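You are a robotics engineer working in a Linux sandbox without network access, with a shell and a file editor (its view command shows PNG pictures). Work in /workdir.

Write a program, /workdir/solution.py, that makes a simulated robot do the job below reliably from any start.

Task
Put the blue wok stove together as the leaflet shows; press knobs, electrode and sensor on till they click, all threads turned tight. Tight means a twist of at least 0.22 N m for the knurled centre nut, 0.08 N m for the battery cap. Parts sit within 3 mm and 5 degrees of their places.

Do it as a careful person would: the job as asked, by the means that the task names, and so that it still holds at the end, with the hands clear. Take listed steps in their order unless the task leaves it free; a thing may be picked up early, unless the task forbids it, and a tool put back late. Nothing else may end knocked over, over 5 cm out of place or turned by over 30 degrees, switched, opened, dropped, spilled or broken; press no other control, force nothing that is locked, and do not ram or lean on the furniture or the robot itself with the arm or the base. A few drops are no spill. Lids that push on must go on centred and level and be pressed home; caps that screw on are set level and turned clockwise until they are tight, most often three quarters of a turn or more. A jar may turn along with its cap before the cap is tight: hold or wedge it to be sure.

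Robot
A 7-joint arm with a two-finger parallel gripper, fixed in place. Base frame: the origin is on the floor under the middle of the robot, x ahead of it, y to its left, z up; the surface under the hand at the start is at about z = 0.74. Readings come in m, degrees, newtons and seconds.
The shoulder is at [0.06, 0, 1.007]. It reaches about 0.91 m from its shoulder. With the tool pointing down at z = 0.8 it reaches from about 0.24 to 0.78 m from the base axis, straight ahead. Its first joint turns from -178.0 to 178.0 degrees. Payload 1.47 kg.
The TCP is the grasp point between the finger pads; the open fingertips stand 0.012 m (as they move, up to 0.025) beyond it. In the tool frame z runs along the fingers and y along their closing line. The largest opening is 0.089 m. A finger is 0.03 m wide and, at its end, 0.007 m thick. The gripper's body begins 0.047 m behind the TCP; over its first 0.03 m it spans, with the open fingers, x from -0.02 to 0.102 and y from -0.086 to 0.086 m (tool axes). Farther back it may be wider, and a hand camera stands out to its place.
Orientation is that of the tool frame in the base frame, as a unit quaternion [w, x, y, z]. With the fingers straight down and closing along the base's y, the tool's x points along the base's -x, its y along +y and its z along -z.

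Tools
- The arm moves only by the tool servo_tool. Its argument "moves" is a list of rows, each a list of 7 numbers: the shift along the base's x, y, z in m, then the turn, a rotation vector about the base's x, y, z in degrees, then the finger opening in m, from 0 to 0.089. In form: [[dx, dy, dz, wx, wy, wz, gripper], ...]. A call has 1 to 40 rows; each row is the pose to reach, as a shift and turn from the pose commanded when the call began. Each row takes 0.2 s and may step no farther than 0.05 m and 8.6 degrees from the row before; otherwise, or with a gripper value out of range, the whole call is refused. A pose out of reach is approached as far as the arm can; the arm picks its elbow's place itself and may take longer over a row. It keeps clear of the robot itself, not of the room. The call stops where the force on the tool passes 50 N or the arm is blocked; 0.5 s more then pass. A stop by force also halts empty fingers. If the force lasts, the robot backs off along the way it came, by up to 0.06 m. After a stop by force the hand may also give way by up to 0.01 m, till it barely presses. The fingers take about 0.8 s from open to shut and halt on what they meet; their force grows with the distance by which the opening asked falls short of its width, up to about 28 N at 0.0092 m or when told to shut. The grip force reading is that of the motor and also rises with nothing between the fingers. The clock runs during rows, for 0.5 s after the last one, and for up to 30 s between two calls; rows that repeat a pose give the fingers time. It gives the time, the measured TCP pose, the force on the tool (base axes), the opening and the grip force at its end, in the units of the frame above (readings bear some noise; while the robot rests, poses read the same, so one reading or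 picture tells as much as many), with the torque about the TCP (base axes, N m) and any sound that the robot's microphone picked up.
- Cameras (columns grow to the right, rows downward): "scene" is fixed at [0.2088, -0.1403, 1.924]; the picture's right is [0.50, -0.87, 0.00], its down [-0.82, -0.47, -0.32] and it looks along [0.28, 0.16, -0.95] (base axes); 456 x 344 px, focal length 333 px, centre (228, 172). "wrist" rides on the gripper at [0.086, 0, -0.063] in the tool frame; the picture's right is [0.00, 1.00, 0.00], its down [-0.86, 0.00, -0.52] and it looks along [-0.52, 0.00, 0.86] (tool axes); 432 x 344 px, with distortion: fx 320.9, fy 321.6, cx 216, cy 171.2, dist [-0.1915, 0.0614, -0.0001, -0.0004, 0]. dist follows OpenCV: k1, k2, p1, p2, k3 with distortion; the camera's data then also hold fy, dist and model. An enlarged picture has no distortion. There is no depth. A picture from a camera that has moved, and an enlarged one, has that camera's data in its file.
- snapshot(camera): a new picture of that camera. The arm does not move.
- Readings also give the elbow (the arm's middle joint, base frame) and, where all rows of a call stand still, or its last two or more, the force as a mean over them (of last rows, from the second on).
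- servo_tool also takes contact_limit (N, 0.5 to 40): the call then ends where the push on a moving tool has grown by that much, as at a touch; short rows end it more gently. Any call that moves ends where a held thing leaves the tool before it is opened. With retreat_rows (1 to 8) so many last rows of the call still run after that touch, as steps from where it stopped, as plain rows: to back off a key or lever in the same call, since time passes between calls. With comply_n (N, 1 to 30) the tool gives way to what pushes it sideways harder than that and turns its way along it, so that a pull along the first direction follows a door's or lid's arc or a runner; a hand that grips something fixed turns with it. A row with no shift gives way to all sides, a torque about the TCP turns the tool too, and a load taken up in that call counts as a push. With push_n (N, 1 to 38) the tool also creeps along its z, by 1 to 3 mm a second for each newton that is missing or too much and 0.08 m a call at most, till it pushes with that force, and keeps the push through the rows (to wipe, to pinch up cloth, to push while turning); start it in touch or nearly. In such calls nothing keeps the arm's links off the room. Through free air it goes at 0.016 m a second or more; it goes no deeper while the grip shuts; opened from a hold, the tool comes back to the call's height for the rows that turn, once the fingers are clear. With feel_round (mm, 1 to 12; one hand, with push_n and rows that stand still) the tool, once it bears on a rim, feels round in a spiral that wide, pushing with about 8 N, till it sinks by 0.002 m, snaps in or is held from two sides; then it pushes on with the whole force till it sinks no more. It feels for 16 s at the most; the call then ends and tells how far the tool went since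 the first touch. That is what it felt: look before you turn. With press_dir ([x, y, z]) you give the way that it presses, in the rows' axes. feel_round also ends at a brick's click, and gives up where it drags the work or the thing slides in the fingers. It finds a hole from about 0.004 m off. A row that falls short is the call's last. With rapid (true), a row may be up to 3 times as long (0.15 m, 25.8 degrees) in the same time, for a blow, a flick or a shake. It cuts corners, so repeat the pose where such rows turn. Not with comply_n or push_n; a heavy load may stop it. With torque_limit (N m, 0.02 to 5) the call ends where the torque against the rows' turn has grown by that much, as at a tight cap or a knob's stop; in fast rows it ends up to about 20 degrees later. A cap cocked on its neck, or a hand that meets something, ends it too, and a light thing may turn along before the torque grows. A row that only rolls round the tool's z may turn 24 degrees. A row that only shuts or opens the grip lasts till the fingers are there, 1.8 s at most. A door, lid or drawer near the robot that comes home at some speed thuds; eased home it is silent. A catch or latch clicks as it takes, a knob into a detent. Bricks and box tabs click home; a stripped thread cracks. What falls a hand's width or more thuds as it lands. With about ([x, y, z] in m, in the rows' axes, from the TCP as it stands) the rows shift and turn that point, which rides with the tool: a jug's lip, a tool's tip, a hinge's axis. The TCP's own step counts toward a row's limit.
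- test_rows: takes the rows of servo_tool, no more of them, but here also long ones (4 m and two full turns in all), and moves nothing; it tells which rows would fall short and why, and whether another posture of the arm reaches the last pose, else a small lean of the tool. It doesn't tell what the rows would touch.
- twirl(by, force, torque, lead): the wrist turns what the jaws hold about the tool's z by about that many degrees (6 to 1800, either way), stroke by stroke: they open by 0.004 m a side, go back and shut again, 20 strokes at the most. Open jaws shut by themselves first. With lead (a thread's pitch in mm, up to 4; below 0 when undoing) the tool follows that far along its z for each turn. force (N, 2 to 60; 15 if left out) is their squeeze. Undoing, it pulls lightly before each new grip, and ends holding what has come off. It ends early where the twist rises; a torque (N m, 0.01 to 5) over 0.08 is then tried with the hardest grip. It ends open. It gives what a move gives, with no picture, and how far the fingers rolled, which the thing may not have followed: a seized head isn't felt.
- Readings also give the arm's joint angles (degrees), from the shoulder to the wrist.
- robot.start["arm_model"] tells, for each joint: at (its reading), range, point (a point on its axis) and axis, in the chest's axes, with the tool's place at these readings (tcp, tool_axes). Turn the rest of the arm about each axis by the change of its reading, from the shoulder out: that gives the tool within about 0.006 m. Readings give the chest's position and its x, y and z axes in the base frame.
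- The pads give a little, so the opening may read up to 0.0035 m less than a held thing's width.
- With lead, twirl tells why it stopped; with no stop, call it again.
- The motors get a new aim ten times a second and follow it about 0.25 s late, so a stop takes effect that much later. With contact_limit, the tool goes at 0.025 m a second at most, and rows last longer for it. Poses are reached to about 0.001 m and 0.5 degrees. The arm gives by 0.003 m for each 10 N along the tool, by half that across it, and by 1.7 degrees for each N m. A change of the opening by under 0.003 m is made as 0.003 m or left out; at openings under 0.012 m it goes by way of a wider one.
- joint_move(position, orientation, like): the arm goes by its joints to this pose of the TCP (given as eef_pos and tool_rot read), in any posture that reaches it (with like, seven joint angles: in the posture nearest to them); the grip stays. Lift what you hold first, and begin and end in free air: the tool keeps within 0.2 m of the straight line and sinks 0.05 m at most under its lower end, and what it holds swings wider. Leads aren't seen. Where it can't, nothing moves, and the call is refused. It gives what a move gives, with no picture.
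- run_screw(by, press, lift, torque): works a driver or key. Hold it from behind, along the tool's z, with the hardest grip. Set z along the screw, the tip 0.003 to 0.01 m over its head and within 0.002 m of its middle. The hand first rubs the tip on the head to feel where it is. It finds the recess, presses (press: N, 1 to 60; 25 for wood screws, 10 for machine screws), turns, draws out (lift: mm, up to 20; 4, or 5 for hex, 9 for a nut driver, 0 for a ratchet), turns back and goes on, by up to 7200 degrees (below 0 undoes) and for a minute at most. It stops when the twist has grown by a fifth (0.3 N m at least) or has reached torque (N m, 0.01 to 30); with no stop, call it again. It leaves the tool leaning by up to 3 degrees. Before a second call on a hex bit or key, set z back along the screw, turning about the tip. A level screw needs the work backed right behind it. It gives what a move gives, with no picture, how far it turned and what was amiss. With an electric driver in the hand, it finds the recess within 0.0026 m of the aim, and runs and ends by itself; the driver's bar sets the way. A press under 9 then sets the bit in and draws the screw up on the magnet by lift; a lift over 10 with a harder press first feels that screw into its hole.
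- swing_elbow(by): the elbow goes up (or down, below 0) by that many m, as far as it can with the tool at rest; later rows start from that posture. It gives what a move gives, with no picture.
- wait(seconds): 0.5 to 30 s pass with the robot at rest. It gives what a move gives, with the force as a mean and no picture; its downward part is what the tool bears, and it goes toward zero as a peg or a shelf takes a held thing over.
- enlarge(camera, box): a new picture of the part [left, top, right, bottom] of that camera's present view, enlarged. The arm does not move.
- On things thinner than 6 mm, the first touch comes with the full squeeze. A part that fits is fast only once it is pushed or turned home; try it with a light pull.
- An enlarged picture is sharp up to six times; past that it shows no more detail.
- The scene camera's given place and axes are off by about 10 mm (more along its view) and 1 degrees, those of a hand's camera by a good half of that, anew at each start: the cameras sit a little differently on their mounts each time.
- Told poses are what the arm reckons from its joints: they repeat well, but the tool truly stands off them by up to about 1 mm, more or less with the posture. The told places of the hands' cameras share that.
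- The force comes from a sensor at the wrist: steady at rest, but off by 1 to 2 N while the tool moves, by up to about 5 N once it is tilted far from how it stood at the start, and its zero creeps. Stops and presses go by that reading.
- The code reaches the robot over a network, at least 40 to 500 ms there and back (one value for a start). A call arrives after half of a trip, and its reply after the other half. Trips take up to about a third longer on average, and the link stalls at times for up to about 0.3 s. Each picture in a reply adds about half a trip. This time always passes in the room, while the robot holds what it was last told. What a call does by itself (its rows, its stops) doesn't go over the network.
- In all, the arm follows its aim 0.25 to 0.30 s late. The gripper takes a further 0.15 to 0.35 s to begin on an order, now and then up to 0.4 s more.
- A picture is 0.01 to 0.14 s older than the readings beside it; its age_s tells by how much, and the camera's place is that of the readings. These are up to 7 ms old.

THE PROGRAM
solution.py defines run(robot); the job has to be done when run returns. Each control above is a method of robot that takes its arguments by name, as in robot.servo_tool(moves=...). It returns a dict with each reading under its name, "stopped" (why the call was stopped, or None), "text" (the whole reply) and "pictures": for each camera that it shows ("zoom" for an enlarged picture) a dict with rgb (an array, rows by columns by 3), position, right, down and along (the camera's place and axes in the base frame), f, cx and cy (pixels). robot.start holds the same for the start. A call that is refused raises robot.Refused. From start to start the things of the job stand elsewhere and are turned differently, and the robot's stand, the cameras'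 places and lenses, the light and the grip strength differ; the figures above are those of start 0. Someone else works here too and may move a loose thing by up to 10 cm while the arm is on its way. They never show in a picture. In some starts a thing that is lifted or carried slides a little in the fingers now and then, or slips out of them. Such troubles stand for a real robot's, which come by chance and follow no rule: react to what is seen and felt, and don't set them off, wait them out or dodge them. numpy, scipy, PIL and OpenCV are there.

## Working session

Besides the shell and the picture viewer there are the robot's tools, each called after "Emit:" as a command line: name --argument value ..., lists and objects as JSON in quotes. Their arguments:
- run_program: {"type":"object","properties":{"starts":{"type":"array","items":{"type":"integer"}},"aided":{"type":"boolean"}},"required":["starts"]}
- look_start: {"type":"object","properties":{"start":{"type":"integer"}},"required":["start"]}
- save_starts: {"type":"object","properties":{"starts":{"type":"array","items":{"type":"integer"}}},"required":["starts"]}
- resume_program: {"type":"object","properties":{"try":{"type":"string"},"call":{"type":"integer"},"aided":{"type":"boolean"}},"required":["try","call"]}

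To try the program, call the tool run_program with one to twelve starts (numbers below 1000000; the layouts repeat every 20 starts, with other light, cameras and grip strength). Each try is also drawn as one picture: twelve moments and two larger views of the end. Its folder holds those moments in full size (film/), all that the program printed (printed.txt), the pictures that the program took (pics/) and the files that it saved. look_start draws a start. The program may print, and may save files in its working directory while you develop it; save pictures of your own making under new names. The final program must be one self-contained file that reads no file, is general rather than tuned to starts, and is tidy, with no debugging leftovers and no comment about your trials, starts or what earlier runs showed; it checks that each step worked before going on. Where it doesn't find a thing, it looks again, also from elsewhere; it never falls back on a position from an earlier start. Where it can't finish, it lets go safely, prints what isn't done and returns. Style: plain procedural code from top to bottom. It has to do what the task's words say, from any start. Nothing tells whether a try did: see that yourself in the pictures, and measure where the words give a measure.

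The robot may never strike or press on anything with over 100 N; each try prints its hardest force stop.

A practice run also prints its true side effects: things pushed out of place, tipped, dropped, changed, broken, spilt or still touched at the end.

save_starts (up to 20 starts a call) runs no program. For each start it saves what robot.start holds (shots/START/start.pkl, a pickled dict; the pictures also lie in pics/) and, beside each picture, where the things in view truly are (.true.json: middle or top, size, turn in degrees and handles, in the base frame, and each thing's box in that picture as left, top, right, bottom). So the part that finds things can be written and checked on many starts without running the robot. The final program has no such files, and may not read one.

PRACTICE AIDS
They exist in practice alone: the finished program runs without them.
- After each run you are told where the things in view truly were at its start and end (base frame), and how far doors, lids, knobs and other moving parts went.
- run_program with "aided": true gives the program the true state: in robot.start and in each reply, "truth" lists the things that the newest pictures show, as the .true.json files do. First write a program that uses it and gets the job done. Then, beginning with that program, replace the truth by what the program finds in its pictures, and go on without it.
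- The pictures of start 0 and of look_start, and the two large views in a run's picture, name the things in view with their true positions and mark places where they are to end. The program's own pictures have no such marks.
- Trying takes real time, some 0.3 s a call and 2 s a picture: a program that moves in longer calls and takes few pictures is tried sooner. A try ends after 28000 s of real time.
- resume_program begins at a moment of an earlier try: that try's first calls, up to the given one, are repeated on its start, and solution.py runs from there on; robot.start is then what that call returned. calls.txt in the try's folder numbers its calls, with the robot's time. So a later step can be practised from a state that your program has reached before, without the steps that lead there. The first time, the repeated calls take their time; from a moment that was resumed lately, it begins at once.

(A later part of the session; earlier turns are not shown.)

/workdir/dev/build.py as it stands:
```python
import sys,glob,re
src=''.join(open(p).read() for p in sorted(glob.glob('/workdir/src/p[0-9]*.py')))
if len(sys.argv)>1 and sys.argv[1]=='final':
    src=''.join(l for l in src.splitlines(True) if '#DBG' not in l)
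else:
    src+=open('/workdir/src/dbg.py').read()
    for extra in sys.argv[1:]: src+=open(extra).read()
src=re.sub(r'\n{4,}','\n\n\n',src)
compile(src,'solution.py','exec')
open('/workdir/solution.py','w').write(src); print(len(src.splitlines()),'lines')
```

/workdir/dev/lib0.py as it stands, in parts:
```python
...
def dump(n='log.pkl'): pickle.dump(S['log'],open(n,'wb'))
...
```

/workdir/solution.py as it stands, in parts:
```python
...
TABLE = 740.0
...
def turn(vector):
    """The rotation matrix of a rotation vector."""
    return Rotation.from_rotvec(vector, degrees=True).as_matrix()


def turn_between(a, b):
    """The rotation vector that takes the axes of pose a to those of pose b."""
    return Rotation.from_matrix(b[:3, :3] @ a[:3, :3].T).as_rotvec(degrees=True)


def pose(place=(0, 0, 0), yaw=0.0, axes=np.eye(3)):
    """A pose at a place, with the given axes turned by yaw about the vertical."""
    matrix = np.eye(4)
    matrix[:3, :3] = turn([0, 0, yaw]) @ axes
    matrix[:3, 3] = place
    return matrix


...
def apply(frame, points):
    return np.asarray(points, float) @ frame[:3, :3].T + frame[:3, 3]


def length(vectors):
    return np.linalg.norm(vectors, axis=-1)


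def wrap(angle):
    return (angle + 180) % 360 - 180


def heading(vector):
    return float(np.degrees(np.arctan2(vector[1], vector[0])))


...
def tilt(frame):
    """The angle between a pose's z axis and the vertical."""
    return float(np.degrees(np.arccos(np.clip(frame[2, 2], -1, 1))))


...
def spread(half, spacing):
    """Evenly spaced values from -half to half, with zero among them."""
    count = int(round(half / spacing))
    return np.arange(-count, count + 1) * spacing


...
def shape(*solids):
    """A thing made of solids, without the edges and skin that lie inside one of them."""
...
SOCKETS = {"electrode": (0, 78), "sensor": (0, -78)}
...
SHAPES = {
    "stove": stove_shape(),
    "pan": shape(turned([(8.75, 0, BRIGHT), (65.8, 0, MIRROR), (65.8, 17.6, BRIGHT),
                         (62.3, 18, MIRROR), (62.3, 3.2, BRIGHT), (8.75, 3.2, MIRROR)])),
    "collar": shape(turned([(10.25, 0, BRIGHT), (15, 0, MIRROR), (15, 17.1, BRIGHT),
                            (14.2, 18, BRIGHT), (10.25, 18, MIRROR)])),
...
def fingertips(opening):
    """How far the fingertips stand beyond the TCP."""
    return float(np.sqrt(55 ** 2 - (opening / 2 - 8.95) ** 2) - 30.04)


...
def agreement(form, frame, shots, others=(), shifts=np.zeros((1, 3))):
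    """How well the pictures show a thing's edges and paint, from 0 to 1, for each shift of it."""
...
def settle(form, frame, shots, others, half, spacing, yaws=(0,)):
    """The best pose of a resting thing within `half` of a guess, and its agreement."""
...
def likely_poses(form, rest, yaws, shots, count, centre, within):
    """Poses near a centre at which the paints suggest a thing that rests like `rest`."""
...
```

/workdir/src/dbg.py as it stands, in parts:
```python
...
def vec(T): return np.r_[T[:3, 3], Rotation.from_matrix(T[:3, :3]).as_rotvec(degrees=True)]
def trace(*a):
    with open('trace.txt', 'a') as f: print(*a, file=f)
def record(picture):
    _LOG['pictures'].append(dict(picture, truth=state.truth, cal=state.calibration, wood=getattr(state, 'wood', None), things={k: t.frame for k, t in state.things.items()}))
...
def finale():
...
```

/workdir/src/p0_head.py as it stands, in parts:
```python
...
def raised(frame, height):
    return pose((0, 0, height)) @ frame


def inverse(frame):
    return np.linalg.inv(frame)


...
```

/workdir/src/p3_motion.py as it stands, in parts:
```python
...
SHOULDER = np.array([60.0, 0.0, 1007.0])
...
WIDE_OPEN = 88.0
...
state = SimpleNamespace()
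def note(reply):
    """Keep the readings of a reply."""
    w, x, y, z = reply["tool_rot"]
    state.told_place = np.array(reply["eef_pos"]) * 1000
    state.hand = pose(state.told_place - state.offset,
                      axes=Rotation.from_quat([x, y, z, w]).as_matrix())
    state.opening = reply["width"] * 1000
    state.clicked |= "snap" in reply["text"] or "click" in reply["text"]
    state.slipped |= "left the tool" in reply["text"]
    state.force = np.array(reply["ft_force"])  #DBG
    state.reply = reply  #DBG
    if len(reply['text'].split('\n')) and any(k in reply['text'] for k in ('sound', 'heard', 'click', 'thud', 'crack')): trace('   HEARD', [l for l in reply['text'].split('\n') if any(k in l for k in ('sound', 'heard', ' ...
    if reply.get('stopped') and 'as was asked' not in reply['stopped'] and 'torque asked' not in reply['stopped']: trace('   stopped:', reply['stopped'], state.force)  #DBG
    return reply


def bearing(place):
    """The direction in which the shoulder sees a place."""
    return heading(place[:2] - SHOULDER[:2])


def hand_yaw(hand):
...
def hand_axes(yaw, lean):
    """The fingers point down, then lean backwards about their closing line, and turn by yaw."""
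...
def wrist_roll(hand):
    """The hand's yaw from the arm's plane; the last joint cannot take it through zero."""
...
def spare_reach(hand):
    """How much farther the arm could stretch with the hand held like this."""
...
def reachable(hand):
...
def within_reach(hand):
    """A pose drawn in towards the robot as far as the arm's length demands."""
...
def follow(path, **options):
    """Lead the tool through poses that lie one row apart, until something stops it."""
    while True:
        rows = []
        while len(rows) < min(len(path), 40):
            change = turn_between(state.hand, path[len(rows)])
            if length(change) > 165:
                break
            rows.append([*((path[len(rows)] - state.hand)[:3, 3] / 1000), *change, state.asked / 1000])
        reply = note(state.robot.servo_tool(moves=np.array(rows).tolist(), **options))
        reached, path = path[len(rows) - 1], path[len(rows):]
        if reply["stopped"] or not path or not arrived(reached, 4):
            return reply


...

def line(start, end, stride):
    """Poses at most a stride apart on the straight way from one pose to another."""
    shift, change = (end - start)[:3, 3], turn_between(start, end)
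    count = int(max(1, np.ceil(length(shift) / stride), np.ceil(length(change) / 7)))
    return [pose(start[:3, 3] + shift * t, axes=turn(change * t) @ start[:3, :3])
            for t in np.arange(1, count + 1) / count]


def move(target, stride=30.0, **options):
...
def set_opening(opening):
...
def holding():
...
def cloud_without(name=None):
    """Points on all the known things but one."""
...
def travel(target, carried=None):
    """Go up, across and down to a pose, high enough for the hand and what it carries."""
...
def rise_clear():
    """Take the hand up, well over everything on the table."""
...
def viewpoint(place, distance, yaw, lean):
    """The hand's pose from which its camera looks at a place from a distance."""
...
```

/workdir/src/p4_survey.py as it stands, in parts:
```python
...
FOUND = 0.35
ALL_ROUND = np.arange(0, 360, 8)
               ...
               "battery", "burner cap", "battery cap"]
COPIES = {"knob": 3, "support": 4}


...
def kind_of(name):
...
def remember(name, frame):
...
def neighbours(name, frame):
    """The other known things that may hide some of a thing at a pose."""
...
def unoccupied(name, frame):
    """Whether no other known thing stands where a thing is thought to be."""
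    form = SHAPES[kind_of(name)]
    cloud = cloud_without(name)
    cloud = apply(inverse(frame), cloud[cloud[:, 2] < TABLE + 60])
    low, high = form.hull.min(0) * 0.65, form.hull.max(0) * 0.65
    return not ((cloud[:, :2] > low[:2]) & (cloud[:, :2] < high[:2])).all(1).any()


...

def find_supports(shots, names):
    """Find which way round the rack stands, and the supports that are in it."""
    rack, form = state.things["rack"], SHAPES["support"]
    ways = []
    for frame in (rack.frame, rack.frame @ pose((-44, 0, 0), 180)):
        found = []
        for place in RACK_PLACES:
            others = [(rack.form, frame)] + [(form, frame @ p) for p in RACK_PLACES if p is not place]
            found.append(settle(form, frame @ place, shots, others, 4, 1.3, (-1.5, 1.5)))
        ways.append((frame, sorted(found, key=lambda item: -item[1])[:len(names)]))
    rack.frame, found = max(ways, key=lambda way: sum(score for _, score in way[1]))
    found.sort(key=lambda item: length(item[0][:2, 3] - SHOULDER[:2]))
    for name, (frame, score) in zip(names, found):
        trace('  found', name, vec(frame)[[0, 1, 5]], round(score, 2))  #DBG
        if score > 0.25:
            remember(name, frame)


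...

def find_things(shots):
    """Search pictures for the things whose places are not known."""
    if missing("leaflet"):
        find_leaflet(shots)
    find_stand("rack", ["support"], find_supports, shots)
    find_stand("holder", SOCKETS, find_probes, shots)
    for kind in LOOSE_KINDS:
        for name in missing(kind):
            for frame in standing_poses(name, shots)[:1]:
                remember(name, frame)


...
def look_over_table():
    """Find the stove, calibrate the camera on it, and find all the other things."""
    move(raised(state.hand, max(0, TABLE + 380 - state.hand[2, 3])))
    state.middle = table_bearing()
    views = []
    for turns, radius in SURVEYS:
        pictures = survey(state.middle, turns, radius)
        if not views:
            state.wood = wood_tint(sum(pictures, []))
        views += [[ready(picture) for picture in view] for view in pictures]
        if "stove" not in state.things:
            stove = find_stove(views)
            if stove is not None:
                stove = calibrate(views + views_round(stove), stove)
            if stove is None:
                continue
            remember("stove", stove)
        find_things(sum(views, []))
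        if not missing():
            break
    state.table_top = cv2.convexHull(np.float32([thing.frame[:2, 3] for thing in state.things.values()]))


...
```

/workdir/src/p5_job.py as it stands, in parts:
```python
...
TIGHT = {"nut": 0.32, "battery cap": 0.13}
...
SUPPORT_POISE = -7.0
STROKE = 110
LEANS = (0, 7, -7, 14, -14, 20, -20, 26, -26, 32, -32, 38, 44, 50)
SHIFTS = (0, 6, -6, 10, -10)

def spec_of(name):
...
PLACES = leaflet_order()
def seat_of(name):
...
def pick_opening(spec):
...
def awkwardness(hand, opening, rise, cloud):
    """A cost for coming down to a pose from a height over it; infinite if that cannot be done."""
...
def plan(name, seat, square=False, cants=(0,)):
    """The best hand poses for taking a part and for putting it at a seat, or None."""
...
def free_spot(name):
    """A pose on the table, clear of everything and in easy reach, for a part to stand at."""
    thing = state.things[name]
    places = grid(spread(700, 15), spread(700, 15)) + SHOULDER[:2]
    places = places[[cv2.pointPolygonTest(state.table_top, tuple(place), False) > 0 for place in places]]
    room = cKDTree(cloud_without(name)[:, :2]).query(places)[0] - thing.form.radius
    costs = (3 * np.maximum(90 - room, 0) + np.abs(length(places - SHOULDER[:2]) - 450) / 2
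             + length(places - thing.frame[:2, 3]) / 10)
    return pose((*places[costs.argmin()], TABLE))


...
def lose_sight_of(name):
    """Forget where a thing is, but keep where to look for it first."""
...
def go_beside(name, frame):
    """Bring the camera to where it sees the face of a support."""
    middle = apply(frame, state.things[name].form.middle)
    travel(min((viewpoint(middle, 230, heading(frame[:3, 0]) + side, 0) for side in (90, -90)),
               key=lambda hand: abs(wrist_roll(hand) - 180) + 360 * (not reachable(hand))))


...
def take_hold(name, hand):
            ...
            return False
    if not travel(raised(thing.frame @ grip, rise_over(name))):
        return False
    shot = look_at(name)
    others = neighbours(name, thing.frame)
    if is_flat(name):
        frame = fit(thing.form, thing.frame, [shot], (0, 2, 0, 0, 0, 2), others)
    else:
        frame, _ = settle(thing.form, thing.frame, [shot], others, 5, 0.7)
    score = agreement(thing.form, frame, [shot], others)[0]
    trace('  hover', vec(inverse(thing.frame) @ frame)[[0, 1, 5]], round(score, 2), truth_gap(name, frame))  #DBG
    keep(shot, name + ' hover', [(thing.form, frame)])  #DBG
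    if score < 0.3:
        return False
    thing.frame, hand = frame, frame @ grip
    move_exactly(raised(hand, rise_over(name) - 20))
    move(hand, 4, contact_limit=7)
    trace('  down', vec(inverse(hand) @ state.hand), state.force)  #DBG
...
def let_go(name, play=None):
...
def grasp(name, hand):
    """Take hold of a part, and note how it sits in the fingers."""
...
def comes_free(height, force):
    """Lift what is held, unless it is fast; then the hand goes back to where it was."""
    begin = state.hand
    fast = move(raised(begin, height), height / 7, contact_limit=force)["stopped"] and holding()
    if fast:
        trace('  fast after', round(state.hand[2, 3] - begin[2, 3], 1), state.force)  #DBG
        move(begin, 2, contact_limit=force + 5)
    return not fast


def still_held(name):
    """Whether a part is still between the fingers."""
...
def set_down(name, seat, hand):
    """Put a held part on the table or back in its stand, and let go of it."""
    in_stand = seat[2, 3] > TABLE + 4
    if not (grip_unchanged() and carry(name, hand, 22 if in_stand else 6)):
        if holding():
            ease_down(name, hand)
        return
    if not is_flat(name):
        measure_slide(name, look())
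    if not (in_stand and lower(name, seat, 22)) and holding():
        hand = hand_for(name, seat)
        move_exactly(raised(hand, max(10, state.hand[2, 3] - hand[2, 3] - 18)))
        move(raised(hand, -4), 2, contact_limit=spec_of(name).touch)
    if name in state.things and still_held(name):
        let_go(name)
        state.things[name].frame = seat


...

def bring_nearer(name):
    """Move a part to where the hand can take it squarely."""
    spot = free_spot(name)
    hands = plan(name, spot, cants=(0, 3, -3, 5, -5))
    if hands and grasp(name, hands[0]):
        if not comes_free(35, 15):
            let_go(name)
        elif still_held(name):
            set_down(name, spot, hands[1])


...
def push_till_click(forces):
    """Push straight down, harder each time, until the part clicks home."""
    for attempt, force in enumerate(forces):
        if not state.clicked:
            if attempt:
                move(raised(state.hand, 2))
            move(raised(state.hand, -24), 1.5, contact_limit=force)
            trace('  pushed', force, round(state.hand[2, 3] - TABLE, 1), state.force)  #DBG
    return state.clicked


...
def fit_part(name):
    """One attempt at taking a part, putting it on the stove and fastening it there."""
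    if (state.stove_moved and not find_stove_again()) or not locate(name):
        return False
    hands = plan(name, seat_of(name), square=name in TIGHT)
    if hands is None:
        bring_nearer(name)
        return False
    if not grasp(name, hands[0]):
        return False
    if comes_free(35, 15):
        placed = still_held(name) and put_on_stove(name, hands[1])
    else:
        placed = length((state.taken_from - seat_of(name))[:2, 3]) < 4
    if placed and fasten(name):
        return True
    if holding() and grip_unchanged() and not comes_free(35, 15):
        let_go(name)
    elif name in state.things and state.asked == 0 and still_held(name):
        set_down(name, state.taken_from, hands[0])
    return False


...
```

```bash
cd /workdir && sed -n '/== support 3/,/== battery /p' runs/021_start20/trace.txt | cut -c1-220; sed -n '/== nut/,/== large/p' runs/021_start23/trace.txt | cut -c1-220
```

```text
== support 3 765.9
  plan support 3 [7.0, 0.0, 0.0, 202.0, 304.0, 9.0, 11.5] 7.7
   travel at 225 11
  side [0.31 1.02 1.7 ] 1.5 0.73 TRUE [ 0.08 -0.63 -2.05] tilt 0 z [12, 115]
   travel at 197 15
  hover [ 0.   -1.11  0.85] 0.46 TRUE [ 0.42  0.68 -2.08] tilt 0 z [12, 115]
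  down [ 0.09 -0.36 -0.09 -0.01 -0.1   0.2 ] [ 0.2  0.  -0.2]
  shut 6.0 [ 0.3 -0.1 -0.2]
   travel at 275 24
  stove [-0.33  0.09 -0.01] 0.48 2.86
  lowered [-1  0  0] [4.1  0.19] 37.0 [-0.1 -0.1  0.4]
  lowered [-4  0  0] [4.24 0.13] 37.3 [-0.1 -0.2  0.5]
  lowered [2 0 0] [ 1.04 -0.02] 11.9 [-0.2 -0.3  0.5]
   travel at 225 15
  stove [-0.18 -0.28 -0.02] 0.44 1.8
  ended [ 1.83 -1.49 -1.03] 3.4 0.75 TRUE [ 0.42 -0.23  0.68] tilt 4 z [37, 145]
  plan support 3 [0.0, 0.0, 0.0, 123.0, 121.0, 10.1, 11.5] 5.4
   travel at 225 15
  hover [-0.   -0.25 -0.25] 0.78 TRUE [ 0.29 -0.36  0.67] tilt 4 z [37, 145]
  down [ 0.09 -0.49  0.23 -0.14 -0.12  0.02] [ 0.1 -0.3 -0.1]
  shut 6.0 [-1.1 -0.9  0.1]
   travel at 199 1
  stove [-0.01 -0.31 -0.01] 0.54 2.44
  lowered [-1  0  0] [-0.31  0.17] 0.1 [-0.3  0.  -0.1]
   travel at 225 15
  stove [-0.13 -0.2  -0.01] 0.43 1.77
  ended [ 0.29 -0.16 -0.01] 0.2 0.72 TRUE [-0.09 -0.64 -0.34] tilt 0 z [40, 143]
== support 4 873.7
  plan support 4 [7.0, 0.0, 0.0, 204.0, 48.0, 25.0, 12.2] 7.5
   travel at 224 24
   NOT ARRIVED [-10.67  22.62   0.23  -0.02  -0.16  -0.4 ] [-39.2, 63.9, -8.7, 23.4, 7.9, 92.9, 62.1]
  side [ 0.06 -0.56  1.84] 1.6 0.73 TRUE [ 0.61  0.74 -2.19] tilt 0 z [12, 115]
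   travel at 198 15
  hover [ 0.    1.42 -0.01] 0.68 TRUE [ 0.24 -0.64 -2.23] tilt 0 z [12, 115]
  down [-0.23  0.22 -0.3   0.16  0.14  0.21] [0.2 0.  0.1]
  shut 6.0 [ 0.1 -0.9  0.1]
   travel at 260 20
  stove [-0.24 -0.46 -0.  ] 0.57 3.41
  lowered [-1  0  0] [ 4.73 -0.52] 38.8 [-0.1 -0.5  0.2]
  lowered [-4  0  0] [3.91 0.12] 39.3 [ 0.2 -0.5  0.2]
  lowered [2 0 0] [1.13 0.19] 13.1 [ 0.2 -0.1  0.2]
   travel at 225 16
  stove [-0.18  0.2   0.01] 0.46 2.88
  ended [-0.58  0.17 -0.14] 1.0 0.79 TRUE [ 0.93  0.2  -0.21] tilt 0 z [40, 143]
== battery 945.3
== nut 149.1
  plan nut [0.0, 0.0, 0.0, 162.0, 236.0, 16.5, 5.6] 7.1
   travel at 145 9
  hover [ 0.18 -0.35  0.  ] 0.62 TRUE [-0.09 -0.35 -0.5 ] tilt 0 z [0, 21]
  down [ 0.17 -0.19 -0.14 -0.09 -0.21  0.13] [ 0.  -0.1 -0.1]
  shut 33.6 [ 0.  -0.5  0. ]
  held [0.77 0.57] free [-0.85 -0.01  0.86  0.02 -1.12 -0.  ] 0.58
   travel at 168 18
  stove [-0.4   0.47 -0.01] 0.65 2.83
  slide [-0.06 -0.01  0.02 -0.02 -0.22 -0.01] 0.54 0.55 TRUE [ 0.2  -1.31 -0.09] tilt 0 z [126, 147]
  lowered [0 0 0] [-0.41 -0.27] 0.5 [-0.4 -0.1 -0.2]
  started -0.9 110 [-2.7 -0.9  2.6] None
  fast after 0.0 [-2.6 -1.6 -3.6]
  screwed 1692 2 7.6
  stove [ 0.19  0.21 -0.03] 0.59 2.84
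  ended [-0.22  0.16 -0.56] 0.3 0.6 TRUE [ 0.08 -0.57  0.06] tilt 0 z [95, 116]
== large ring 443.5
```

```bash
cd /workdir && awk '$0 ~ /./' runs/021_start39/calls.txt | sed -n '500,560p' | cut -c1-250; ls runs/021_start39
```

```text
500 1058.0 s servo_tool
501 1062.3 s servo_tool
502 1063.6 s servo_tool
503 1064.8 s servo_tool
504 1066.6 s servo_tool
505 1068.0 s servo_tool
506 1070.1 s servo_tool
507 1071.9 s servo_tool
508 1074.7 s servo_tool
509 1075.0 s enlarge
510 1076.4 s servo_tool
511 1077.7 s servo_tool
512 1079.0 s servo_tool
513 1081.3 s servo_tool
514 1083.3 s servo_tool
515 1083.6 s enlarge
516 1085.3 s servo_tool
517 1086.4 s servo_tool
518 1090.4 s servo_tool
519 1093.0 s servo_tool
520 1094.1 s servo_tool
521 1096.3 s servo_tool
522 1100.5 s servo_tool
523 1101.8 s servo_tool
524 1103.1 s servo_tool
525 1111.3 s twirl
526 1112.8 s servo_tool
527 1117.0 s servo_tool
528 1118.3 s servo_tool
529 1119.6 s servo_tool
530 1127.5 s twirl
531 1129.2 s servo_tool
532 1133.4 s servo_tool
533 1134.7 s servo_tool
534 1136.0 s servo_tool
535 1144.2 s twirl
536 1145.6 s servo_tool
537 1149.8 s servo_tool
538 1151.1 s servo_tool
539 1152.3 s servo_tool
540 1160.5 s twirl
541 1162.1 s servo_tool
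542 1166.4 s servo_tool
543 1167.6 s servo_tool
544 1168.8 s servo_tool
545 1176.8 s twirl
546 1178.0 s servo_tool
547 1182.3 s servo_tool
548 1183.5 s servo_tool
549 1184.7 s servo_tool
550 1198.9 s twirl
551 1200.3 s servo_tool
552 1201.8 s servo_tool
553 1203.0 s servo_tool
554 1204.3 s servo_tool
555 1217.0 s twirl
556 1218.5 s servo_tool
557 1219.5 s servo_tool
558 1221.3 s servo_tool
559 1221.6 s enlarge
560 1222.3 s enlarge
calls.txt
film
film.png
log.pkl
pics
printed.txt
solution.py
trace.txt
```

```bash
cd /workdir && sed -n '476,503p' runs/021_start39/calls.txt | tr '\n' ';'; cat tmp/exp1.py | head -60
```

```text
476 1003.9 s servo_tool;477 1006.1 s servo_tool;478 1006.5 s enlarge;479 1008.9 s servo_tool;480 1011.6 s servo_tool;481 1014.4 s servo_tool;482 1016.1 s servo_tool;483 1016.4 s enlarge;484 1017.2 s enlarge;485 1018.7 s servo_tool;486 1020.1 s servo_tool;487 1021.3 s servo_tool;488 1025.5 s servo_tool;489 1029.6 s servo_tool;490 1031.9 s servo_tool;491 1036.2 s servo_tool;492 1037.4 s servo_tool;493 1038.7 s servo_tool;494 1042.8 s servo_tool;495 1045.0 s servo_tool;496 1049.3 s servo_tool;497 1050.5 s servo_tool;498 1051.8 s servo_tool;499 1055.8 s servo_tool;500 1058.0 s servo_tool;501 1062.3 s servo_tool;502 1063.6 s servo_tool;503 1064.8 s servo_tool;
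def run(robot):
    import pickle
    state.robot, state.things, state.fitted = robot, {}, []
    state.offset, state.calibration, state.asked = np.zeros(3), np.eye(4), 0
    state.last_seen, state.stove_moved, state.clicked = None, False, False
    state.picture_size, state.focal = np.array([432., 344.]), 320.9
    note(robot.wait(seconds=0.5))
    h0 = state.hand
    for dz in (0, 25, 50):
        move(raised(h0, dz), 10)
        for box in ([1, 1, 431, 343], [116, 95, 316, 255], [162, 100, 270, 186], [162, 175, 270, 261]):
            take_picture(box)
    pickle.dump(_LOG, open('log.pkl', 'wb'))
```

View /workdir/runs/021_start39/film.png

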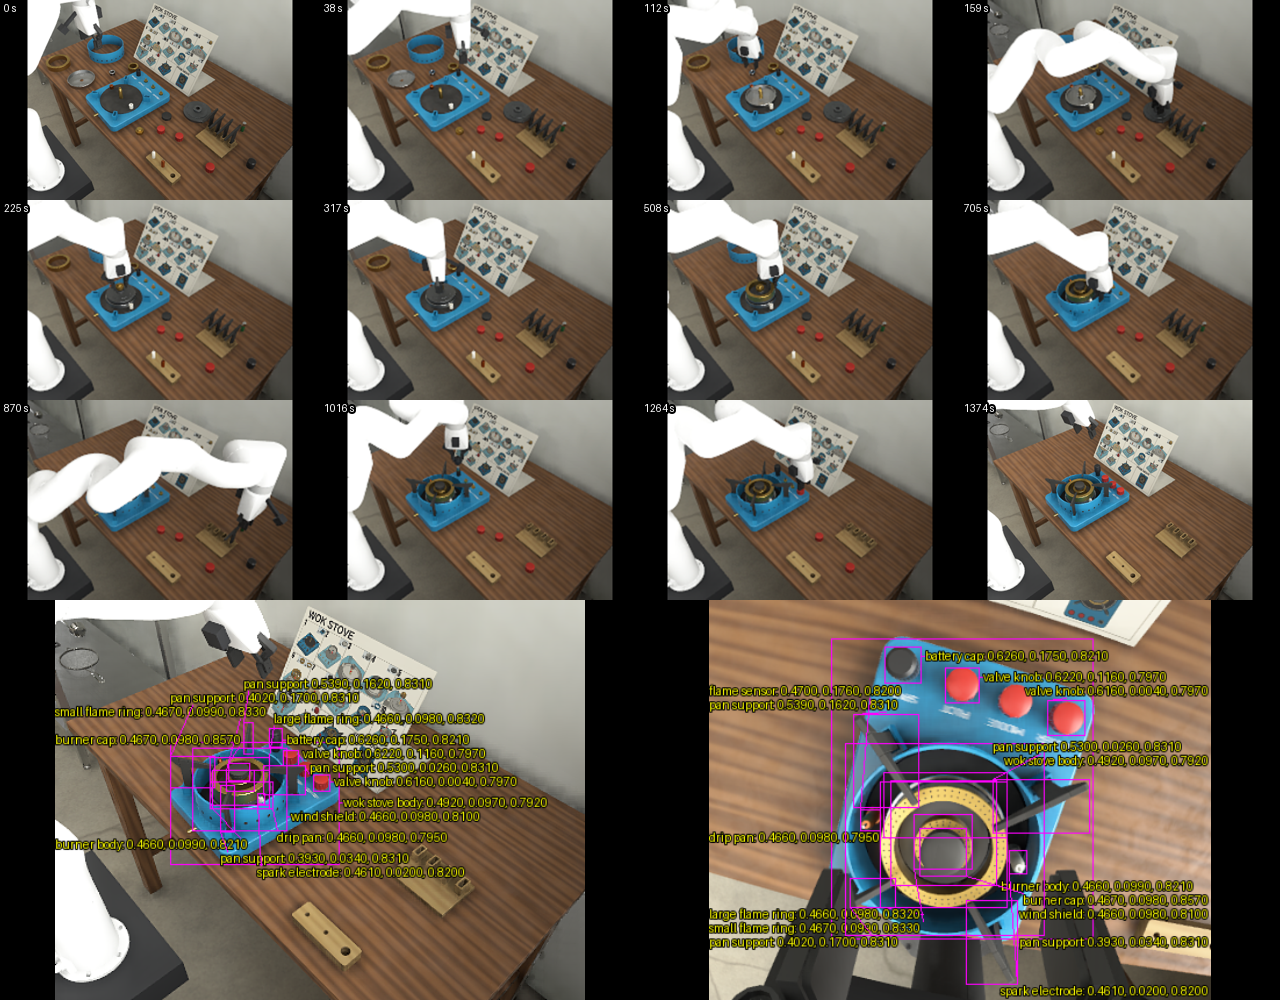

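```bash
cd /workdir && cat > tmp/exp3.py <<'EOF'

def run(robot):
    state.robot, state.things, state.fitted = robot, {}, []
    state.offset, state.calibration, state.asked = np.zeros(3), np.eye(4), 0
    state.last_seen, state.stove_moved, state.clicked, state.slipped = None, False, False, False
    note(robot.start)
    h0 = state.hand
    print(robot.start['text'][:600])
    r = move(raised(h0, 7), 1, contact_limit=9)
    print('pull', vec(inverse(h0) @ state.hand), state.force, r['stopped'], r['width'])
    print(r['text'][:900])
    note(robot.wait(seconds=1)); print(vec(inverse(h0) @ state.hand), state.force)
    move(h0, 2)
    print('back', vec(inverse(h0) @ state.hand), state.force)
    for k in range(1, 9):
        r = move(raised(h0, k), 1)
        print(k, vec(inverse(h0) @ state.hand), state.force, r['stopped'], r['width'])
EOF
python3 dev/build.py tmp/exp3.py
```

```text
1884 lines
```

Emit:
resume_program --try "021_start39" --call 489 --aided true

```text
start 39: the program ran to its end; ended at 1047 s after 11 calls; force stops 0; side effects: ws button is still touched; picture: runs/022_start39/film.png
truly, at the start (base frame, m): wok stove body middle [0.493, 0.095, 0.792], turned 86.0 degrees; drip pan middle [0.423, 0.366, 0.749], turned -19.0 degrees; air collar middle [0.563, 0.306, 0.749], turned -118.0 degrees; burner body middle [0.681, -0.162, 0.754], turned -99.0 degrees; large flame ring middle [0.402, 0.561, 0.753], turned -146.0 degrees; small flame ring middle [0.671, 0.27, 0.75], turned 98.0 degrees; burner cap middle [0.563, -0.091, 0.748], turned 79.0 degrees; wind shield middle [0.651, 0.481, 0.77], turned -168.0 degrees; igniter battery middle [0.74, -0.354, 0.765], turned 161.0 degrees; pan support middle [0.625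, -0.262, 0.803], turned -2.0 degrees; pan support middle [0.623, -0.298, 0.803], turned -2.0 degrees; pan support middle [0.622, -0.334, 0.803], turned -2.0 degrees; pan support middle [0.621, -0.37, 0.803], turned -2.0 degrees; knurled centre nut middle [0.426, -0.075, 0.75], turned 138.0 degrees; spark electrode middle [0.379, -0.213, 0.776], turned -91.0 degrees; flame sensor middle [0.378, -0.263, 0.776], turned -91.0 degrees
truly, at the end (base frame, m): wok stove body middle [0.492, 0.096, 0.792], turned 86.0 degrees; drip pan middle [0.466, 0.097, 0.795], turned -48.0 degrees; burner body middle [0.467, 0.098, 0.821], turned -73.0 degrees; large flame ring middle [0.466, 0.097, 0.832], turned -129.0 degrees; small flame ring middle [0.467, 0.098, 0.833], turned 69.0 degrees; burner cap middle [0.467, 0.097, 0.857], turned 100.0 degrees; wind shield middle [0.467, 0.098, 0.81], turned -137.0 degrees; pan support middle [0.393, 0.034, 0.831], turned -139.0 degrees; pan support middle [0.403, 0.17, 0.831], turned 131.0 degrees; pan support middle [0.53, 0.025, 0.831], turned -49.0 degrees; pan support middle [0.539, 0.161, 0.831], turned 41.0 degrees; spark electrode middle [0.461, 0.02, 0.82], turned 31.0 degrees; flame sensor middle [0.471, 0.175, 0.82], turned 37.0 degrees; battery cap middle [0.627, 0.173, 0.824], turned -36.0 degrees; valve knob middle [0.493, -0.131, 0.751], turned 132.0 degrees; valve knob middle [0.502, -0.378, 0.751], turned -105.0 degrees
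clock: 1029.6
eef_pos: [0.6279, 0.1717, 0.8464]
tool_rot: [0.0, 0.848, -0.531, 0.0]
ft_force: [0.6, -0.7, 3.1]
wrist_torque: [0.07, 0.01, 0.03]
width: 0.0296
grasp_force: 27.6
joint angles: [14.1, 30.8, 3.3, 95.2, -2.0, 54.1, 82.2]
elbow: [0.2481, 0.0501, 1.232]
joints allow a turn about the tool's z of: [120.0, -290.0]
chest position: [-0.0001, -0.0, 1.0069]
chest axes: [[1.0, 0.0, 0.0001], [0.0, 1.0, 0.0001], [-0.0001, -0.0001, 1.0]]
pull [ 0.18  0.09  0.    0.07 -0.32  0.06] [ 6.5  0.3 -6.6] None 0.0296
clock: 1031.9
eef_pos: [0.6279, 0.1715, 0.8464]
tool_rot: [-0.002, 0.847, -0.531, -0.002]
ft_force: [6.5, 0.3, -6.6]
wrist_torque: [0.01, -0.18, 0.03]
width: 0.0296
grasp_force: 28.2
joint angles: [13.9, 30.6, 3.4, 95.5, -1.7, 53.9, 82.0]
elbow: [0.2481, 0.0501, 1.232]
joints allow a turn about the tool's z of: [100.0, -290.0]
chest position: [0.0002, -0.0, 1.0069]
chest axes: [[1.0, 0.0, -0.0003], [0.0, 1.0, 0.0], [0.0003, 0.0, 1.0]]
[ 0.18  0.09  0.    0.07 -0.32  0.06] [ 6.1  0.3 -6.5]
back [ 0.13 -0.05  0.   -0.06 -0.1   0.06] [ 5.9 -0.4 -7.4]
1 [ 0.04 -0.09  0.   -0.22 -0.13  0.16] [ 5.8 -0.2 -7. ] None 0.0296
2 [-0.13  0.05 -0.1  -0.11  0.47 -0.1 ] [  8.2   0.  -10.7] None 0.0296
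3 [ 0.09  0.04 -0.1  -0.06 -0.1  -0.  ] [ 11.    0.9 -15.3] None 0.0296
4 [ 0.09  0.04 -0.1  -0.12 -0.19  0.  ] [ 14.5   2.3 -21.6] None 0.0296
5 [-1.52  0.38 -2.9   0.    0.   -0.1 ] [ 15.1   4.9 -24.4] None 0.0296
6 [-1.47  0.51 -7.3  -0.06 -0.1  -0.1 ] [ 12.9   4.9 -22.7] None 0.0288
7 [-1.34  0.46 -7.6  -0.22 -0.13 -0.19] [  9.6   5.9 -21.4] None 0.0288
8 [-1.47  0.51 -7.8  -0.1   0.06 -0.  ] [  8.2   6.1 -20.7] None 0.0288
```

```bash
cd /workdir && python3 - <<'EOF'
import re
def sub(path, old, new, count=1):
    s=open(path).read()
    assert s.count(old)>=1, (path, old)
    assert count!=1 or s.count(old)==1, (path, old, s.count(old))
    open(path,'w').write(s.replace(old,new))
p3='src/p3_motion.py'; p4='src/p4_survey.py'; p5='src/p5_job.py'
sub(p3,'''    """Lead the tool through poses that lie one row apart, until something stops it."""
    while True:
        rows = []
''','''    """Lead the tool through some poses, a row or more to each, until something stops it."""
    while True:
        path = [hand for a, b in zip([state.hand] + path, path) for hand in line(a, b, 49, 8.4)]
        rows = []
''')
sub(p3,'''def line(start, end, stride):
    """Poses at most a stride apart on the straight way from one pose to another."""
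    shift, change = (end - start)[:3, 3], turn_between(start, end)
    count = int(max(1, np.ceil(length(shift) / stride), np.ceil(length(change) / 7)))
''','''def line(start, end, stride, swivel=7.0):
    """Poses at most a stride and a swivel apart on the straight way from one pose to another."""
    shift, change = (end - start)[:3, 3], turn_between(start, end)
    count = int(max(1, np.ceil(length(shift) / stride), np.ceil(length(change) / swivel)))
''')
sub(p3,'''    state.reply = reply  #DBG
''','''    state.reply = reply  #DBG
    log_call(reply)  #DBG
''')
sub('src/dbg.py','def record(picture):','''def log_call(r):
    import sys
    f = sys._getframe(2); who = []
    while f and len(who) < 5: who.append(f.f_code.co_name); f = f.f_back
    with open('replies.txt', 'a') as o: print(r['clock'], '<'.join(w for w in who if w not in ('follow', 'move')), np.round(vec(state.hand)[:3] - [0, 0, TABLE], 1), round(hand_yaw(state.hand)), r['ft_force'], r['wrist_torque'], round(state.opening, 1), (r.get('stopped') or '')[:110], file=o)
def record(picture):''')

sub(p4,'''    form = SHAPES[kind_of(name)]
    cloud = cloud_without(name)
    cloud = apply(inverse(frame), cloud[cloud[:, 2] < TABLE + 60])
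    low, high = form.hull.min(0) * 0.65, form.hull.max(0) * 0.65
    return not ((cloud[:, :2] > low[:2]) & (cloud[:, :2] < high[:2])).all(1).any()
''','''    form = SHAPES[kind_of(name)]
    cloud = cloud_without(name)
    cloud = apply(inverse(frame), cloud[cloud[:, 2] < TABLE + 60])
    within = np.abs(cloud - form.middle) < 0.325 * np.ptp(form.hull, axis=0)
    return not within[:, np.abs(frame[2, :3]) < 0.7].all(1).any()
''')
sub(p4,'''def find_supports(shots, names):''','''def on_its_side(name):
    """The pose of a round part that lies on the table with its top towards x."""
    return pose((0, 0, TABLE + SHAPES[name].radius), axes=turn([0, 90, 0]))


def has_toppled(frame):
    return tilt(frame) > 45


def find_toppled(name, shots):
    """See whether pictures show a slender part on its side better than standing."""
    form, best = SHAPES[name], FOUND
    if name in state.things:
        frame = state.things[name].frame
        best = agreement(form, frame, shots, neighbours(name, frame))[0]
    for guess in likely_poses(form, on_its_side(name), ALL_ROUND, shots, 6, SHOULDER, 950):
        if unoccupied(name, guess):
            frame, score = settle(form, guess, shots, neighbours(name, guess), 8, 2, range(0, 360, 12))
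            trace('  toppled?', name, apply(frame, form.middle)[:2], round(heading(frame[:3, 2])), round(score, 2), round(best, 2))  #DBG
            if score > best and unoccupied(name, frame):
                best = score
                remember(name, frame)


def find_supports(shots, names):''')
sub(p4,'''COPIES = {"knob": 3, "support": 4}
''','''SLENDER = ["electrode", "sensor", "battery", "battery cap"]
COPIES = {"knob": 3, "support": 4}
''')
sub(p4,'''            find_things(shots)
        if name in state.things:
            return True
''','''            find_things(shots)
            if name in SLENDER:
                find_toppled(name, shots)
        if name in state.things:
            return True
''')

sub(p5,'''    travel(min((viewpoint(middle, 230, heading(frame[:3, 0]) + side, 0) for side in (90, -90)),
               key=lambda hand: abs(wrist_roll(hand) - 180) + 360 * (not reachable(hand))))
''','''    hand = min((viewpoint(middle, 230, heading(frame[:3, 0]) + side, 0) for side in (90, -90)),
               key=lambda hand: abs(wrist_roll(hand) - 180) - 2 * min(0, spare_reach(hand)))
    travel(within_reach(hand))
''')
sub(p5,'''        frame, _ = settle(thing.form, thing.frame, [shot], others, 5, 0.7)
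''','''        yaws = spread(12, 3) if has_toppled(thing.frame) else (0,)
        frame, _ = settle(thing.form, thing.frame, [shot], others, 5, 0.7, yaws)
''')
sub(p5,'''    fast = move(raised(begin, height), height / 7, contact_limit=force)["stopped"] and holding()
''','''    stopped = move(raised(begin, height), height / 7, contact_limit=force)["stopped"]
    fast = holding() and bool(stopped or state.hand[2, 3] < begin[2, 3] + height / 2)
''')
sub(p5,'''    in_stand = seat[2, 3] > TABLE + 4
''','''    in_stand = seat[2, 3] > TABLE + 4 and not has_toppled(seat)
''')
sub(p5,'''def bring_nearer(name):
    """Move a part to where the hand can take it squarely."""
    spot = free_spot(name)
    hands = plan(name, spot, cants=(0, 3, -3, 5, -5))
    if hands and grasp(name, hands[0]):
        if not comes_free(35, 15):
            let_go(name)
        elif still_held(name):
            set_down(name, spot, hands[1])
''','''def shift(name, seat, pick, put):
    """Take a part with the hand at one pose, and set it down at a seat with the hand at another."""
    if grasp(name, pick):
        if not comes_free(35, 15):
            let_go(name)
        elif still_held(name):
            set_down(name, seat, put)


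def bring_nearer(name):
    """Move a part to where the hand can take it squarely."""
    spot = free_spot(name)
    hands = plan(name, spot, cants=(0, 3, -3, 5, -5))
    if hands:
        shift(name, spot, *hands)


def hand_on_table(name, yaw, lean):
    """The hand's pose on a toppled part, with the fingertips' lowest point just over the table."""
    spec, hand = spec_of(name), pose(axes=hand_axes(yaw, lean))
    x, y, _ = apply(state.things[name].frame, [0, 0, np.mean(spec.band)])
    lowest = apply(hand, [-16 * np.sign(lean), 0, fingertips(spec.width)])
    return pose([x, y, TABLE + 1.5] - lowest) @ hand


def stand_up(name):
    """Stand a toppled part up, if its top points to the robot; else lay it down so that it does."""
    frame, spec, spot = state.things[name].frame, spec_of(name), free_spot(name)
    top = heading(frame[:3, 2])
    laid = pose((*spot[:2, 3], 0), bearing(spot[:3, 3]) + 180) @ on_its_side(name)
    ways = [(30 + abs(lean) / 4, hand_on_table(name, top + side, lean), laid)
            for side in (0, 180) for lean in (0, 12, -12, 24, -24, 36)]
    if abs(wrap(top - bearing(frame[:3, 3]))) > 150:
        upright = seat_of(name) if name in SOCKETS else spot
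        ways += [(0, hand_on_table(name, top, 56), upright @ pose(yaw=yaw)) for yaw in range(0, 360, 10)]
    cloud = cloud_without(name)
    ways = [(cost, seat, pick, seat @ inverse(frame) @ pick) for cost, pick, seat in ways]
    costs = [cost + sum(awkwardness(hand, pick_opening(spec), 45, cloud) for hand in hands)
             for cost, _, *hands in ways]
    trace('  STAND UP', np.argmin(costs), round(min(costs), 1), round(wrap(top - bearing(frame[:3, 3]))), spot[:2, 3])  #DBG
    if np.isfinite(min(costs)):
        shift(name, *ways[np.argmin(costs)][1:])
''')
sub(p5,'''    hands = plan(name, seat_of(name), square=name in TIGHT)
''','''    if has_toppled(state.things[name].frame):
        stand_up(name)
        return False
    hands = plan(name, seat_of(name), square=name in TIGHT)
''')
sub(p5,'''            move(raised(state.hand, -24), 1.5, contact_limit=force)
''','''            move(raised(state.hand, -24), 0.7 if attempt else 1.5, contact_limit=force)
''')
s=open(p5).read()
s=s[:s.index('def run(robot):')]+'''def assemble():
    """Fit the parts in the leaflet's order, as far as that succeeds."""
    for name in PLACES:
        trace('==', name, state.reply['clock'])  #DBG
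        if not any(fit_part(name) for _ in range(ATTEMPTS)):
            return
        state.fitted.append(name)


def withdraw():
    """Put down whatever is still held, and take the hand clear."""
    if holding():
        move(raised(state.hand, TABLE + 25 - state.hand[2, 3]), 5, contact_limit=8)
        set_opening(state.opening + 8)
    rise_clear()


def begin(robot):
    state.robot, state.things, state.fitted = robot, {}, []
    state.offset, state.calibration, state.asked = np.zeros(3), np.eye(4), WIDE_OPEN
    state.last_seen = None
    state.stove_moved = state.clicked = state.slipped = False
    wrist = robot.start["pictures"]["wrist"]
    state.picture_size, state.focal = np.array(wrist["rgb"].shape[1::-1], float), wrist["f"]
    note(robot.start)


def run(robot):
    begin(robot)
    try:
        if look_over_table():
            assemble()
    except robot.Refused as refusal:
        print("The robot refused a call:", refusal)
    withdraw()
    undone = [name for name in PLACES if name not in state.fitted]
    print("Not done: " + ", ".join(undone) if undone else "The stove is put together.")
    finale()  #DBG
'''
s=s.replace('STROKE = 110\n','STROKE = 110\nATTEMPTS = 10\n').replace('def begin(robot)','def start_up(robot)').replace('    begin(robot)\n','    start_up(robot)\n')
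s=s.replace('def shift(name, seat, pick, put)','def transfer(name, seat, pick, put)').replace('        shift(name, ','        transfer(name, ')
open(p5,'w').write(s)
sub(p4,'''    """Find the stove, calibrate the camera on it, and find all the other things."""''','''    """Find the stove, calibrate the camera on it and find the other things; tells if there is a stove."""''')
sub(p4,'''    state.table_top = cv2.convexHull(np.float32([thing.frame[:2, 3] for thing in state.things.values()]))
''','''    state.first_places = np.float32([thing.frame[:2, 3] for thing in state.things.values()])
    return "stove" in state.things
''')
sub(p5,'''    places = places[[cv2.pointPolygonTest(state.table_top, tuple(place), False) > 0 for place in places]]
''','''    table_top = cv2.convexHull(state.first_places)
    places = places[[cv2.pointPolygonTest(table_top, tuple(place), False) > 0 for place in places]]
''')
EOF
cat > tmp/exp4.py <<'EOF'

def run(robot):
    import traceback
    try:
        start_up(robot); look_over_table()
        rng = np.random.default_rng(int(abs(state.things['stove'].frame[0, 3]) * 100))
        for name in SLENDER:
            trace('==', name, state.reply['clock'])
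            spot = free_spot(name)
            hands = plan(name, spot, cants=(0, 3, -3, 5, -5))
            if hands and grasp(name, hands[0]) and comes_free(35, 15) and still_held(name):
                if name == 'battery':
                    move(raised(state.hand, 30)); 
                else:
                    yaw = bearing(spot[:3, 3]) + 180 + rng.uniform(-100, 100)
                    travel(pose(spot[:3, 3] + [0, 0, 110], axes=hand_axes(yaw, 0)), name)
                    move(pose(spot[:3, 3] + [0, 0, 55], axes=hand_axes(yaw, 58)), 10)
                state.things[name].frame = state.hand @ state.in_hand
                set_opening(60); note(robot.wait(seconds=2)); lose_sight_of(name)
            if not any(fit_part(name) for _ in range(6)): trace('FAILED', name); state.things.pop(name, None); continue
            state.fitted.append(name)
        withdraw()
    except Stop as e: trace('STOP', e)
    except Exception: trace(traceback.format_exc())
    trace('END', state.reply['clock'], 'cpu', round(time.process_time()))
    pickle.dump(_LOG, open('log.pkl', 'wb'))
EOF
python3 dev/build.py tmp/exp4.py && python3 -m pyflakes solution.py 2>&1 | head
```

```text
1989 lines
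python3.13: No module named pyflakes
```

Emit:
run_program --starts '[40,44,49,51]' --aided true

```text
start 40: the program ran to its end; ended at 331 s after 247 calls; force stops 0; side effects: none; picture: runs/023_start40/film.png
truly, at the start (base frame, m): wok stove body middle [0.534, 0.03, 0.792], turned -90.0 degrees; drip pan middle [0.425, 0.277, 0.749], turned -9.0 degrees; air collar middle [0.546, 0.216, 0.749], turned -117.0 degrees; burner body middle [0.652, -0.185, 0.754], turned -91.0 degrees; large flame ring middle [0.417, 0.441, 0.753], turned 102.0 degrees; small flame ring middle [0.668, 0.218, 0.75], turned -83.0 degrees; burner cap middle [0.45, -0.138, 0.748], turned 16.0 degrees; wind shield middle [0.689, 0.395, 0.77], turned 23.0 degrees; igniter battery middle [0.553, -0.138, 0.765], turned -33.0 degrees; pan support middle [0.644, -0.34, 0.803], turned -15.0 degrees; pan support middle [0.635, -0.375, 0.803], turned -15.0 degrees; pan support middle [0.625, -0.409, 0.803], turned -15.0 degrees; pan support middle [0.616, -0.444, 0.803], turned -15.0 degrees; knurled centre nut middle [0.543, -0.247, 0.75], turned -177.0 degrees; spark electrode middle [0.45, -0.269, 0.776], turned -86.0 degrees; flame sensor middle [0.454, -0.319, 0.776], turned -86.0 degrees
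truly, at the end (base frame, m): wok stove body middle [0.534, 0.03, 0.792], turned -90.0 degrees; drip pan middle [0.425, 0.277, 0.749], turned -9.0 degrees; air collar middle [0.546, 0.216, 0.749], turned -117.0 degrees; burner body middle [0.652, -0.185, 0.754], turned -91.0 degrees; large flame ring middle [0.417, 0.441, 0.753], turned 102.0 degrees; small flame ring middle [0.668, 0.218, 0.75], turned -83.0 degrees; burner cap middle [0.45, -0.138, 0.748], turned 16.0 degrees; wind shield middle [0.689, 0.395, 0.77], turned 23.0 degrees; pan support middle [0.644, -0.34, 0.803], turned -15.0 degrees; pan support middle [0.635, -0.375, 0.803], turned -15.0 degrees; pan support middle [0.625, -0.409, 0.803], turned -15.0 degrees; pan support middle [0.616, -0.444, 0.803], turned -15.0 degrees; knurled centre nut middle [0.543, -0.247, 0.75], turned -177.0 degrees; spark electrode middle [0.466, -0.193, 0.747], turned -115.0 degrees; flame sensor middle [0.548, -0.217, 0.746], turned 127.0 degrees; battery cap middle [0.523, -0.339, 0.757], turned 107.0 degrees

start 44: the program ran to its end; ended at 392 s after 244 calls; force stops 0; side effects: none; picture: runs/023_start44/film.png
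truly, at the start (base frame, m): wok stove body middle [0.401, -0.296, 0.792], turned -133.0 degrees; drip pan middle [0.465, -0.056, 0.749], turned 129.0 degrees; air collar middle [0.563, -0.211, 0.749], turned 122.0 degrees; burner body middle [0.266, -0.464, 0.754], turned 138.0 degrees; large flame ring middle [0.655, 0.13, 0.753], turned -60.0 degrees; small flame ring middle [0.643, -0.094, 0.75], turned 38.0 degrees; burner cap middle [0.36, -0.541, 0.748], turned 32.0 degrees; wind shield middle [0.835, -0.17, 0.77], turned -48.0 degrees; igniter battery middle [0.331, -0.689, 0.765], turned 9.0 degrees; pan support middle [0.219, -0.564, 0.803], turned -47.0 degrees; pan support middle [0.192, -0.589, 0.803], turned -47.0 degrees; pan support middle [0.166, -0.613, 0.803], turned -47.0 degrees; pan support middle [0.14, -0.638, 0.803], turned -47.0 degrees; knurled centre nut middle [0.083, -0.552, 0.75], turned 108.0 degrees; spark electrode middle [0.136, -0.307, 0.776], turned -123.0 degrees; flame sensor middle [0.109, -0.349, 0.776], turned -123.0 degrees
truly, at the end (base frame, m): wok stove body middle [0.401, -0.296, 0.792], turned -133.0 degrees; drip pan middle [0.465, -0.056, 0.749], turned 129.0 degrees; air collar middle [0.563, -0.211, 0.749], turned 122.0 degrees; burner body middle [0.266, -0.464, 0.754], turned 138.0 degrees; large flame ring middle [0.655, 0.13, 0.753], turned -60.0 degrees; small flame ring middle [0.643, -0.094, 0.75], turned 38.0 degrees; burner cap middle [0.36, -0.541, 0.748], turned 32.0 degrees; wind shield middle [0.835, -0.17, 0.77], turned -48.0 degrees; igniter battery middle [0.331, -0.689, 0.765], turned 9.0 degrees; pan support middle [0.216, -0.561, 0.802], turned -47.0 degrees; pan support middle [0.192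, -0.589, 0.803], turned -47.0 degrees; pan support middle [0.166, -0.613, 0.803], turned -47.0 degrees; pan support middle [0.14, -0.638, 0.803], turned -47.0 degrees; knurled centre nut middle [0.083, -0.552, 0.75], turned 108.0 degrees; spark electrode middle [0.151, -0.441, 0.747], turned 4.0 degrees; flame sensor middle [0.105, -0.503, 0.747], turned 64.0 degrees

start 49: the program ran to its end; ended at 163 s after 110 calls; force stops 0; side effects: none; picture: runs/023_start49/film.png
truly, at the start (base frame, m): wok stove body middle [0.525, 0.074, 0.792], turned -89.0 degrees; drip pan middle [0.415, 0.311, 0.749], turned -82.0 degrees; air collar middle [0.66, 0.241, 0.749], turned 76.0 degrees; burner body middle [0.662, -0.135, 0.754], turned -2.0 degrees; large flame ring middle [0.434, 0.479, 0.753], turned 108.0 degrees; small flame ring middle [0.574, 0.249, 0.75], turned 109.0 degrees; burner cap middle [0.496, -0.171, 0.748], turned 51.0 degrees; wind shield middle [0.673, 0.454, 0.77], turned -19.0 degrees; igniter battery middle [0.373, -0.1, 0.765], turned -117.0 degrees; pan support middle [0.663, -0.282, 0.803], turned 11.0 degrees; pan support middle [0.67, -0.317, 0.803], turned 11.0 degrees; pan support middle [0.677, -0.353, 0.803], turned 11.0 degrees; pan support middle [0.684, -0.388, 0.803], turned 11.0 degrees; knurled centre nut middle [0.398, -0.403, 0.75], turned -66.0 degrees; battery cap middle [0.526, -0.443, 0.757], turned 79.0 degrees; valve knob middle [0.411, -0.333, 0.751], turned -49.0 degrees
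truly, at the end (base frame, m): wok stove body middle [0.525, 0.074, 0.792], turned -89.0 degrees; drip pan middle [0.415, 0.311, 0.749], turned -82.0 degrees; air collar middle [0.66, 0.241, 0.749], turned 76.0 degrees; burner body middle [0.662, -0.135, 0.754], turned -2.0 degrees; large flame ring middle [0.434, 0.479, 0.753], turned 108.0 degrees; small flame ring middle [0.574, 0.249, 0.75], turned 109.0 degrees; burner cap middle [0.496, -0.171, 0.748], turned 51.0 degrees; wind shield middle [0.673, 0.454, 0.77], turned -19.0 degrees; pan support middle [0.663, -0.282, 0.803], turned 11.0 degrees; pan support middle [0.67, -0.317, 0.803], turned 11.0 degrees; pan support middle [0.677, -0.353, 0.803], turned 11.0 degrees; pan support middle [0.684, -0.388, 0.803], turned 11.0 degrees; knurled centre nut middle [0.398, -0.403, 0.75], turned -66.0 degrees; spark electrode middle [0.493, -0.278, 0.747], turned -109.0 degrees; battery cap middle [0.526, -0.443, 0.757], turned 79.0 degrees; valve knob middle [0.411, -0.333, 0.751], turned -49.0 degrees

start 51: the program ran to its end; ended at 393 s after 236 calls; force stops 0; side effects: none; picture: runs/023_start51/film.png
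truly, at the start (base frame, m): wok stove body middle [0.434, -0.321, 0.792], turned -135.0 degrees; drip pan middle [0.527, -0.113, 0.749], turned -140.0 degrees; air collar middle [0.413, -0.082, 0.749], turned 131.0 degrees; burner body middle [0.399, -0.714, 0.754], turned -40.0 degrees; large flame ring middle [0.654, 0.116, 0.753], turned 38.0 degrees; small flame ring middle [0.613, -0.213, 0.75], turned -140.0 degrees; burner cap middle [0.256, -0.381, 0.748], turned -104.0 degrees; wind shield middle [0.787, -0.15, 0.77], turned -132.0 degrees; igniter battery middle [0.077, -0.668, 0.765], turned -65.0 degrees; pan support middle [0.258, -0.612, 0.803], turned -45.0 degrees; pan support middle [0.232, -0.638, 0.803], turned -45.0 degrees; pan support middle [0.207, -0.663, 0.803], turned -45.0 degrees; pan support middle [0.181, -0.689, 0.803], turned -45.0 degrees; knurled centre nut middle [0.127, -0.756, 0.75], turned 39.0 degrees; spark electrode middle [0.127, -0.389, 0.776], turned -117.0 degrees; flame sensor middle [0.103, -0.434, 0.776], turned -117.0 degrees
truly, at the end (base frame, m): wok stove body middle [0.434, -0.321, 0.792], turned -135.0 degrees; drip pan middle [0.527, -0.113, 0.749], turned -140.0 degrees; air collar middle [0.413, -0.082, 0.749], turned 131.0 degrees; burner body middle [0.399, -0.714, 0.754], turned -40.0 degrees; large flame ring middle [0.654, 0.116, 0.753], turned 38.0 degrees; small flame ring middle [0.613, -0.213, 0.75], turned -140.0 degrees; burner cap middle [0.256, -0.381, 0.748], turned -104.0 degrees; wind shield middle [0.787, -0.15, 0.77], turned -132.0 degrees; igniter battery middle [0.077, -0.668, 0.765], turned -65.0 degrees; pan support middle [0.258, -0.612, 0.803], turned -45.0 degrees; pan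 support middle [0.232, -0.638, 0.803], turned -45.0 degrees; pan support middle [0.207, -0.663, 0.803], turned -45.0 degrees; pan support middle [0.181, -0.689, 0.803], turned -45.0 degrees; knurled centre nut middle [0.127, -0.756, 0.75], turned 39.0 degrees; spark electrode middle [0.508, -0.284, 0.82], turned -33.0 degrees; flame sensor middle [0.208, -0.431, 0.747], turned -129.0 degrees
```

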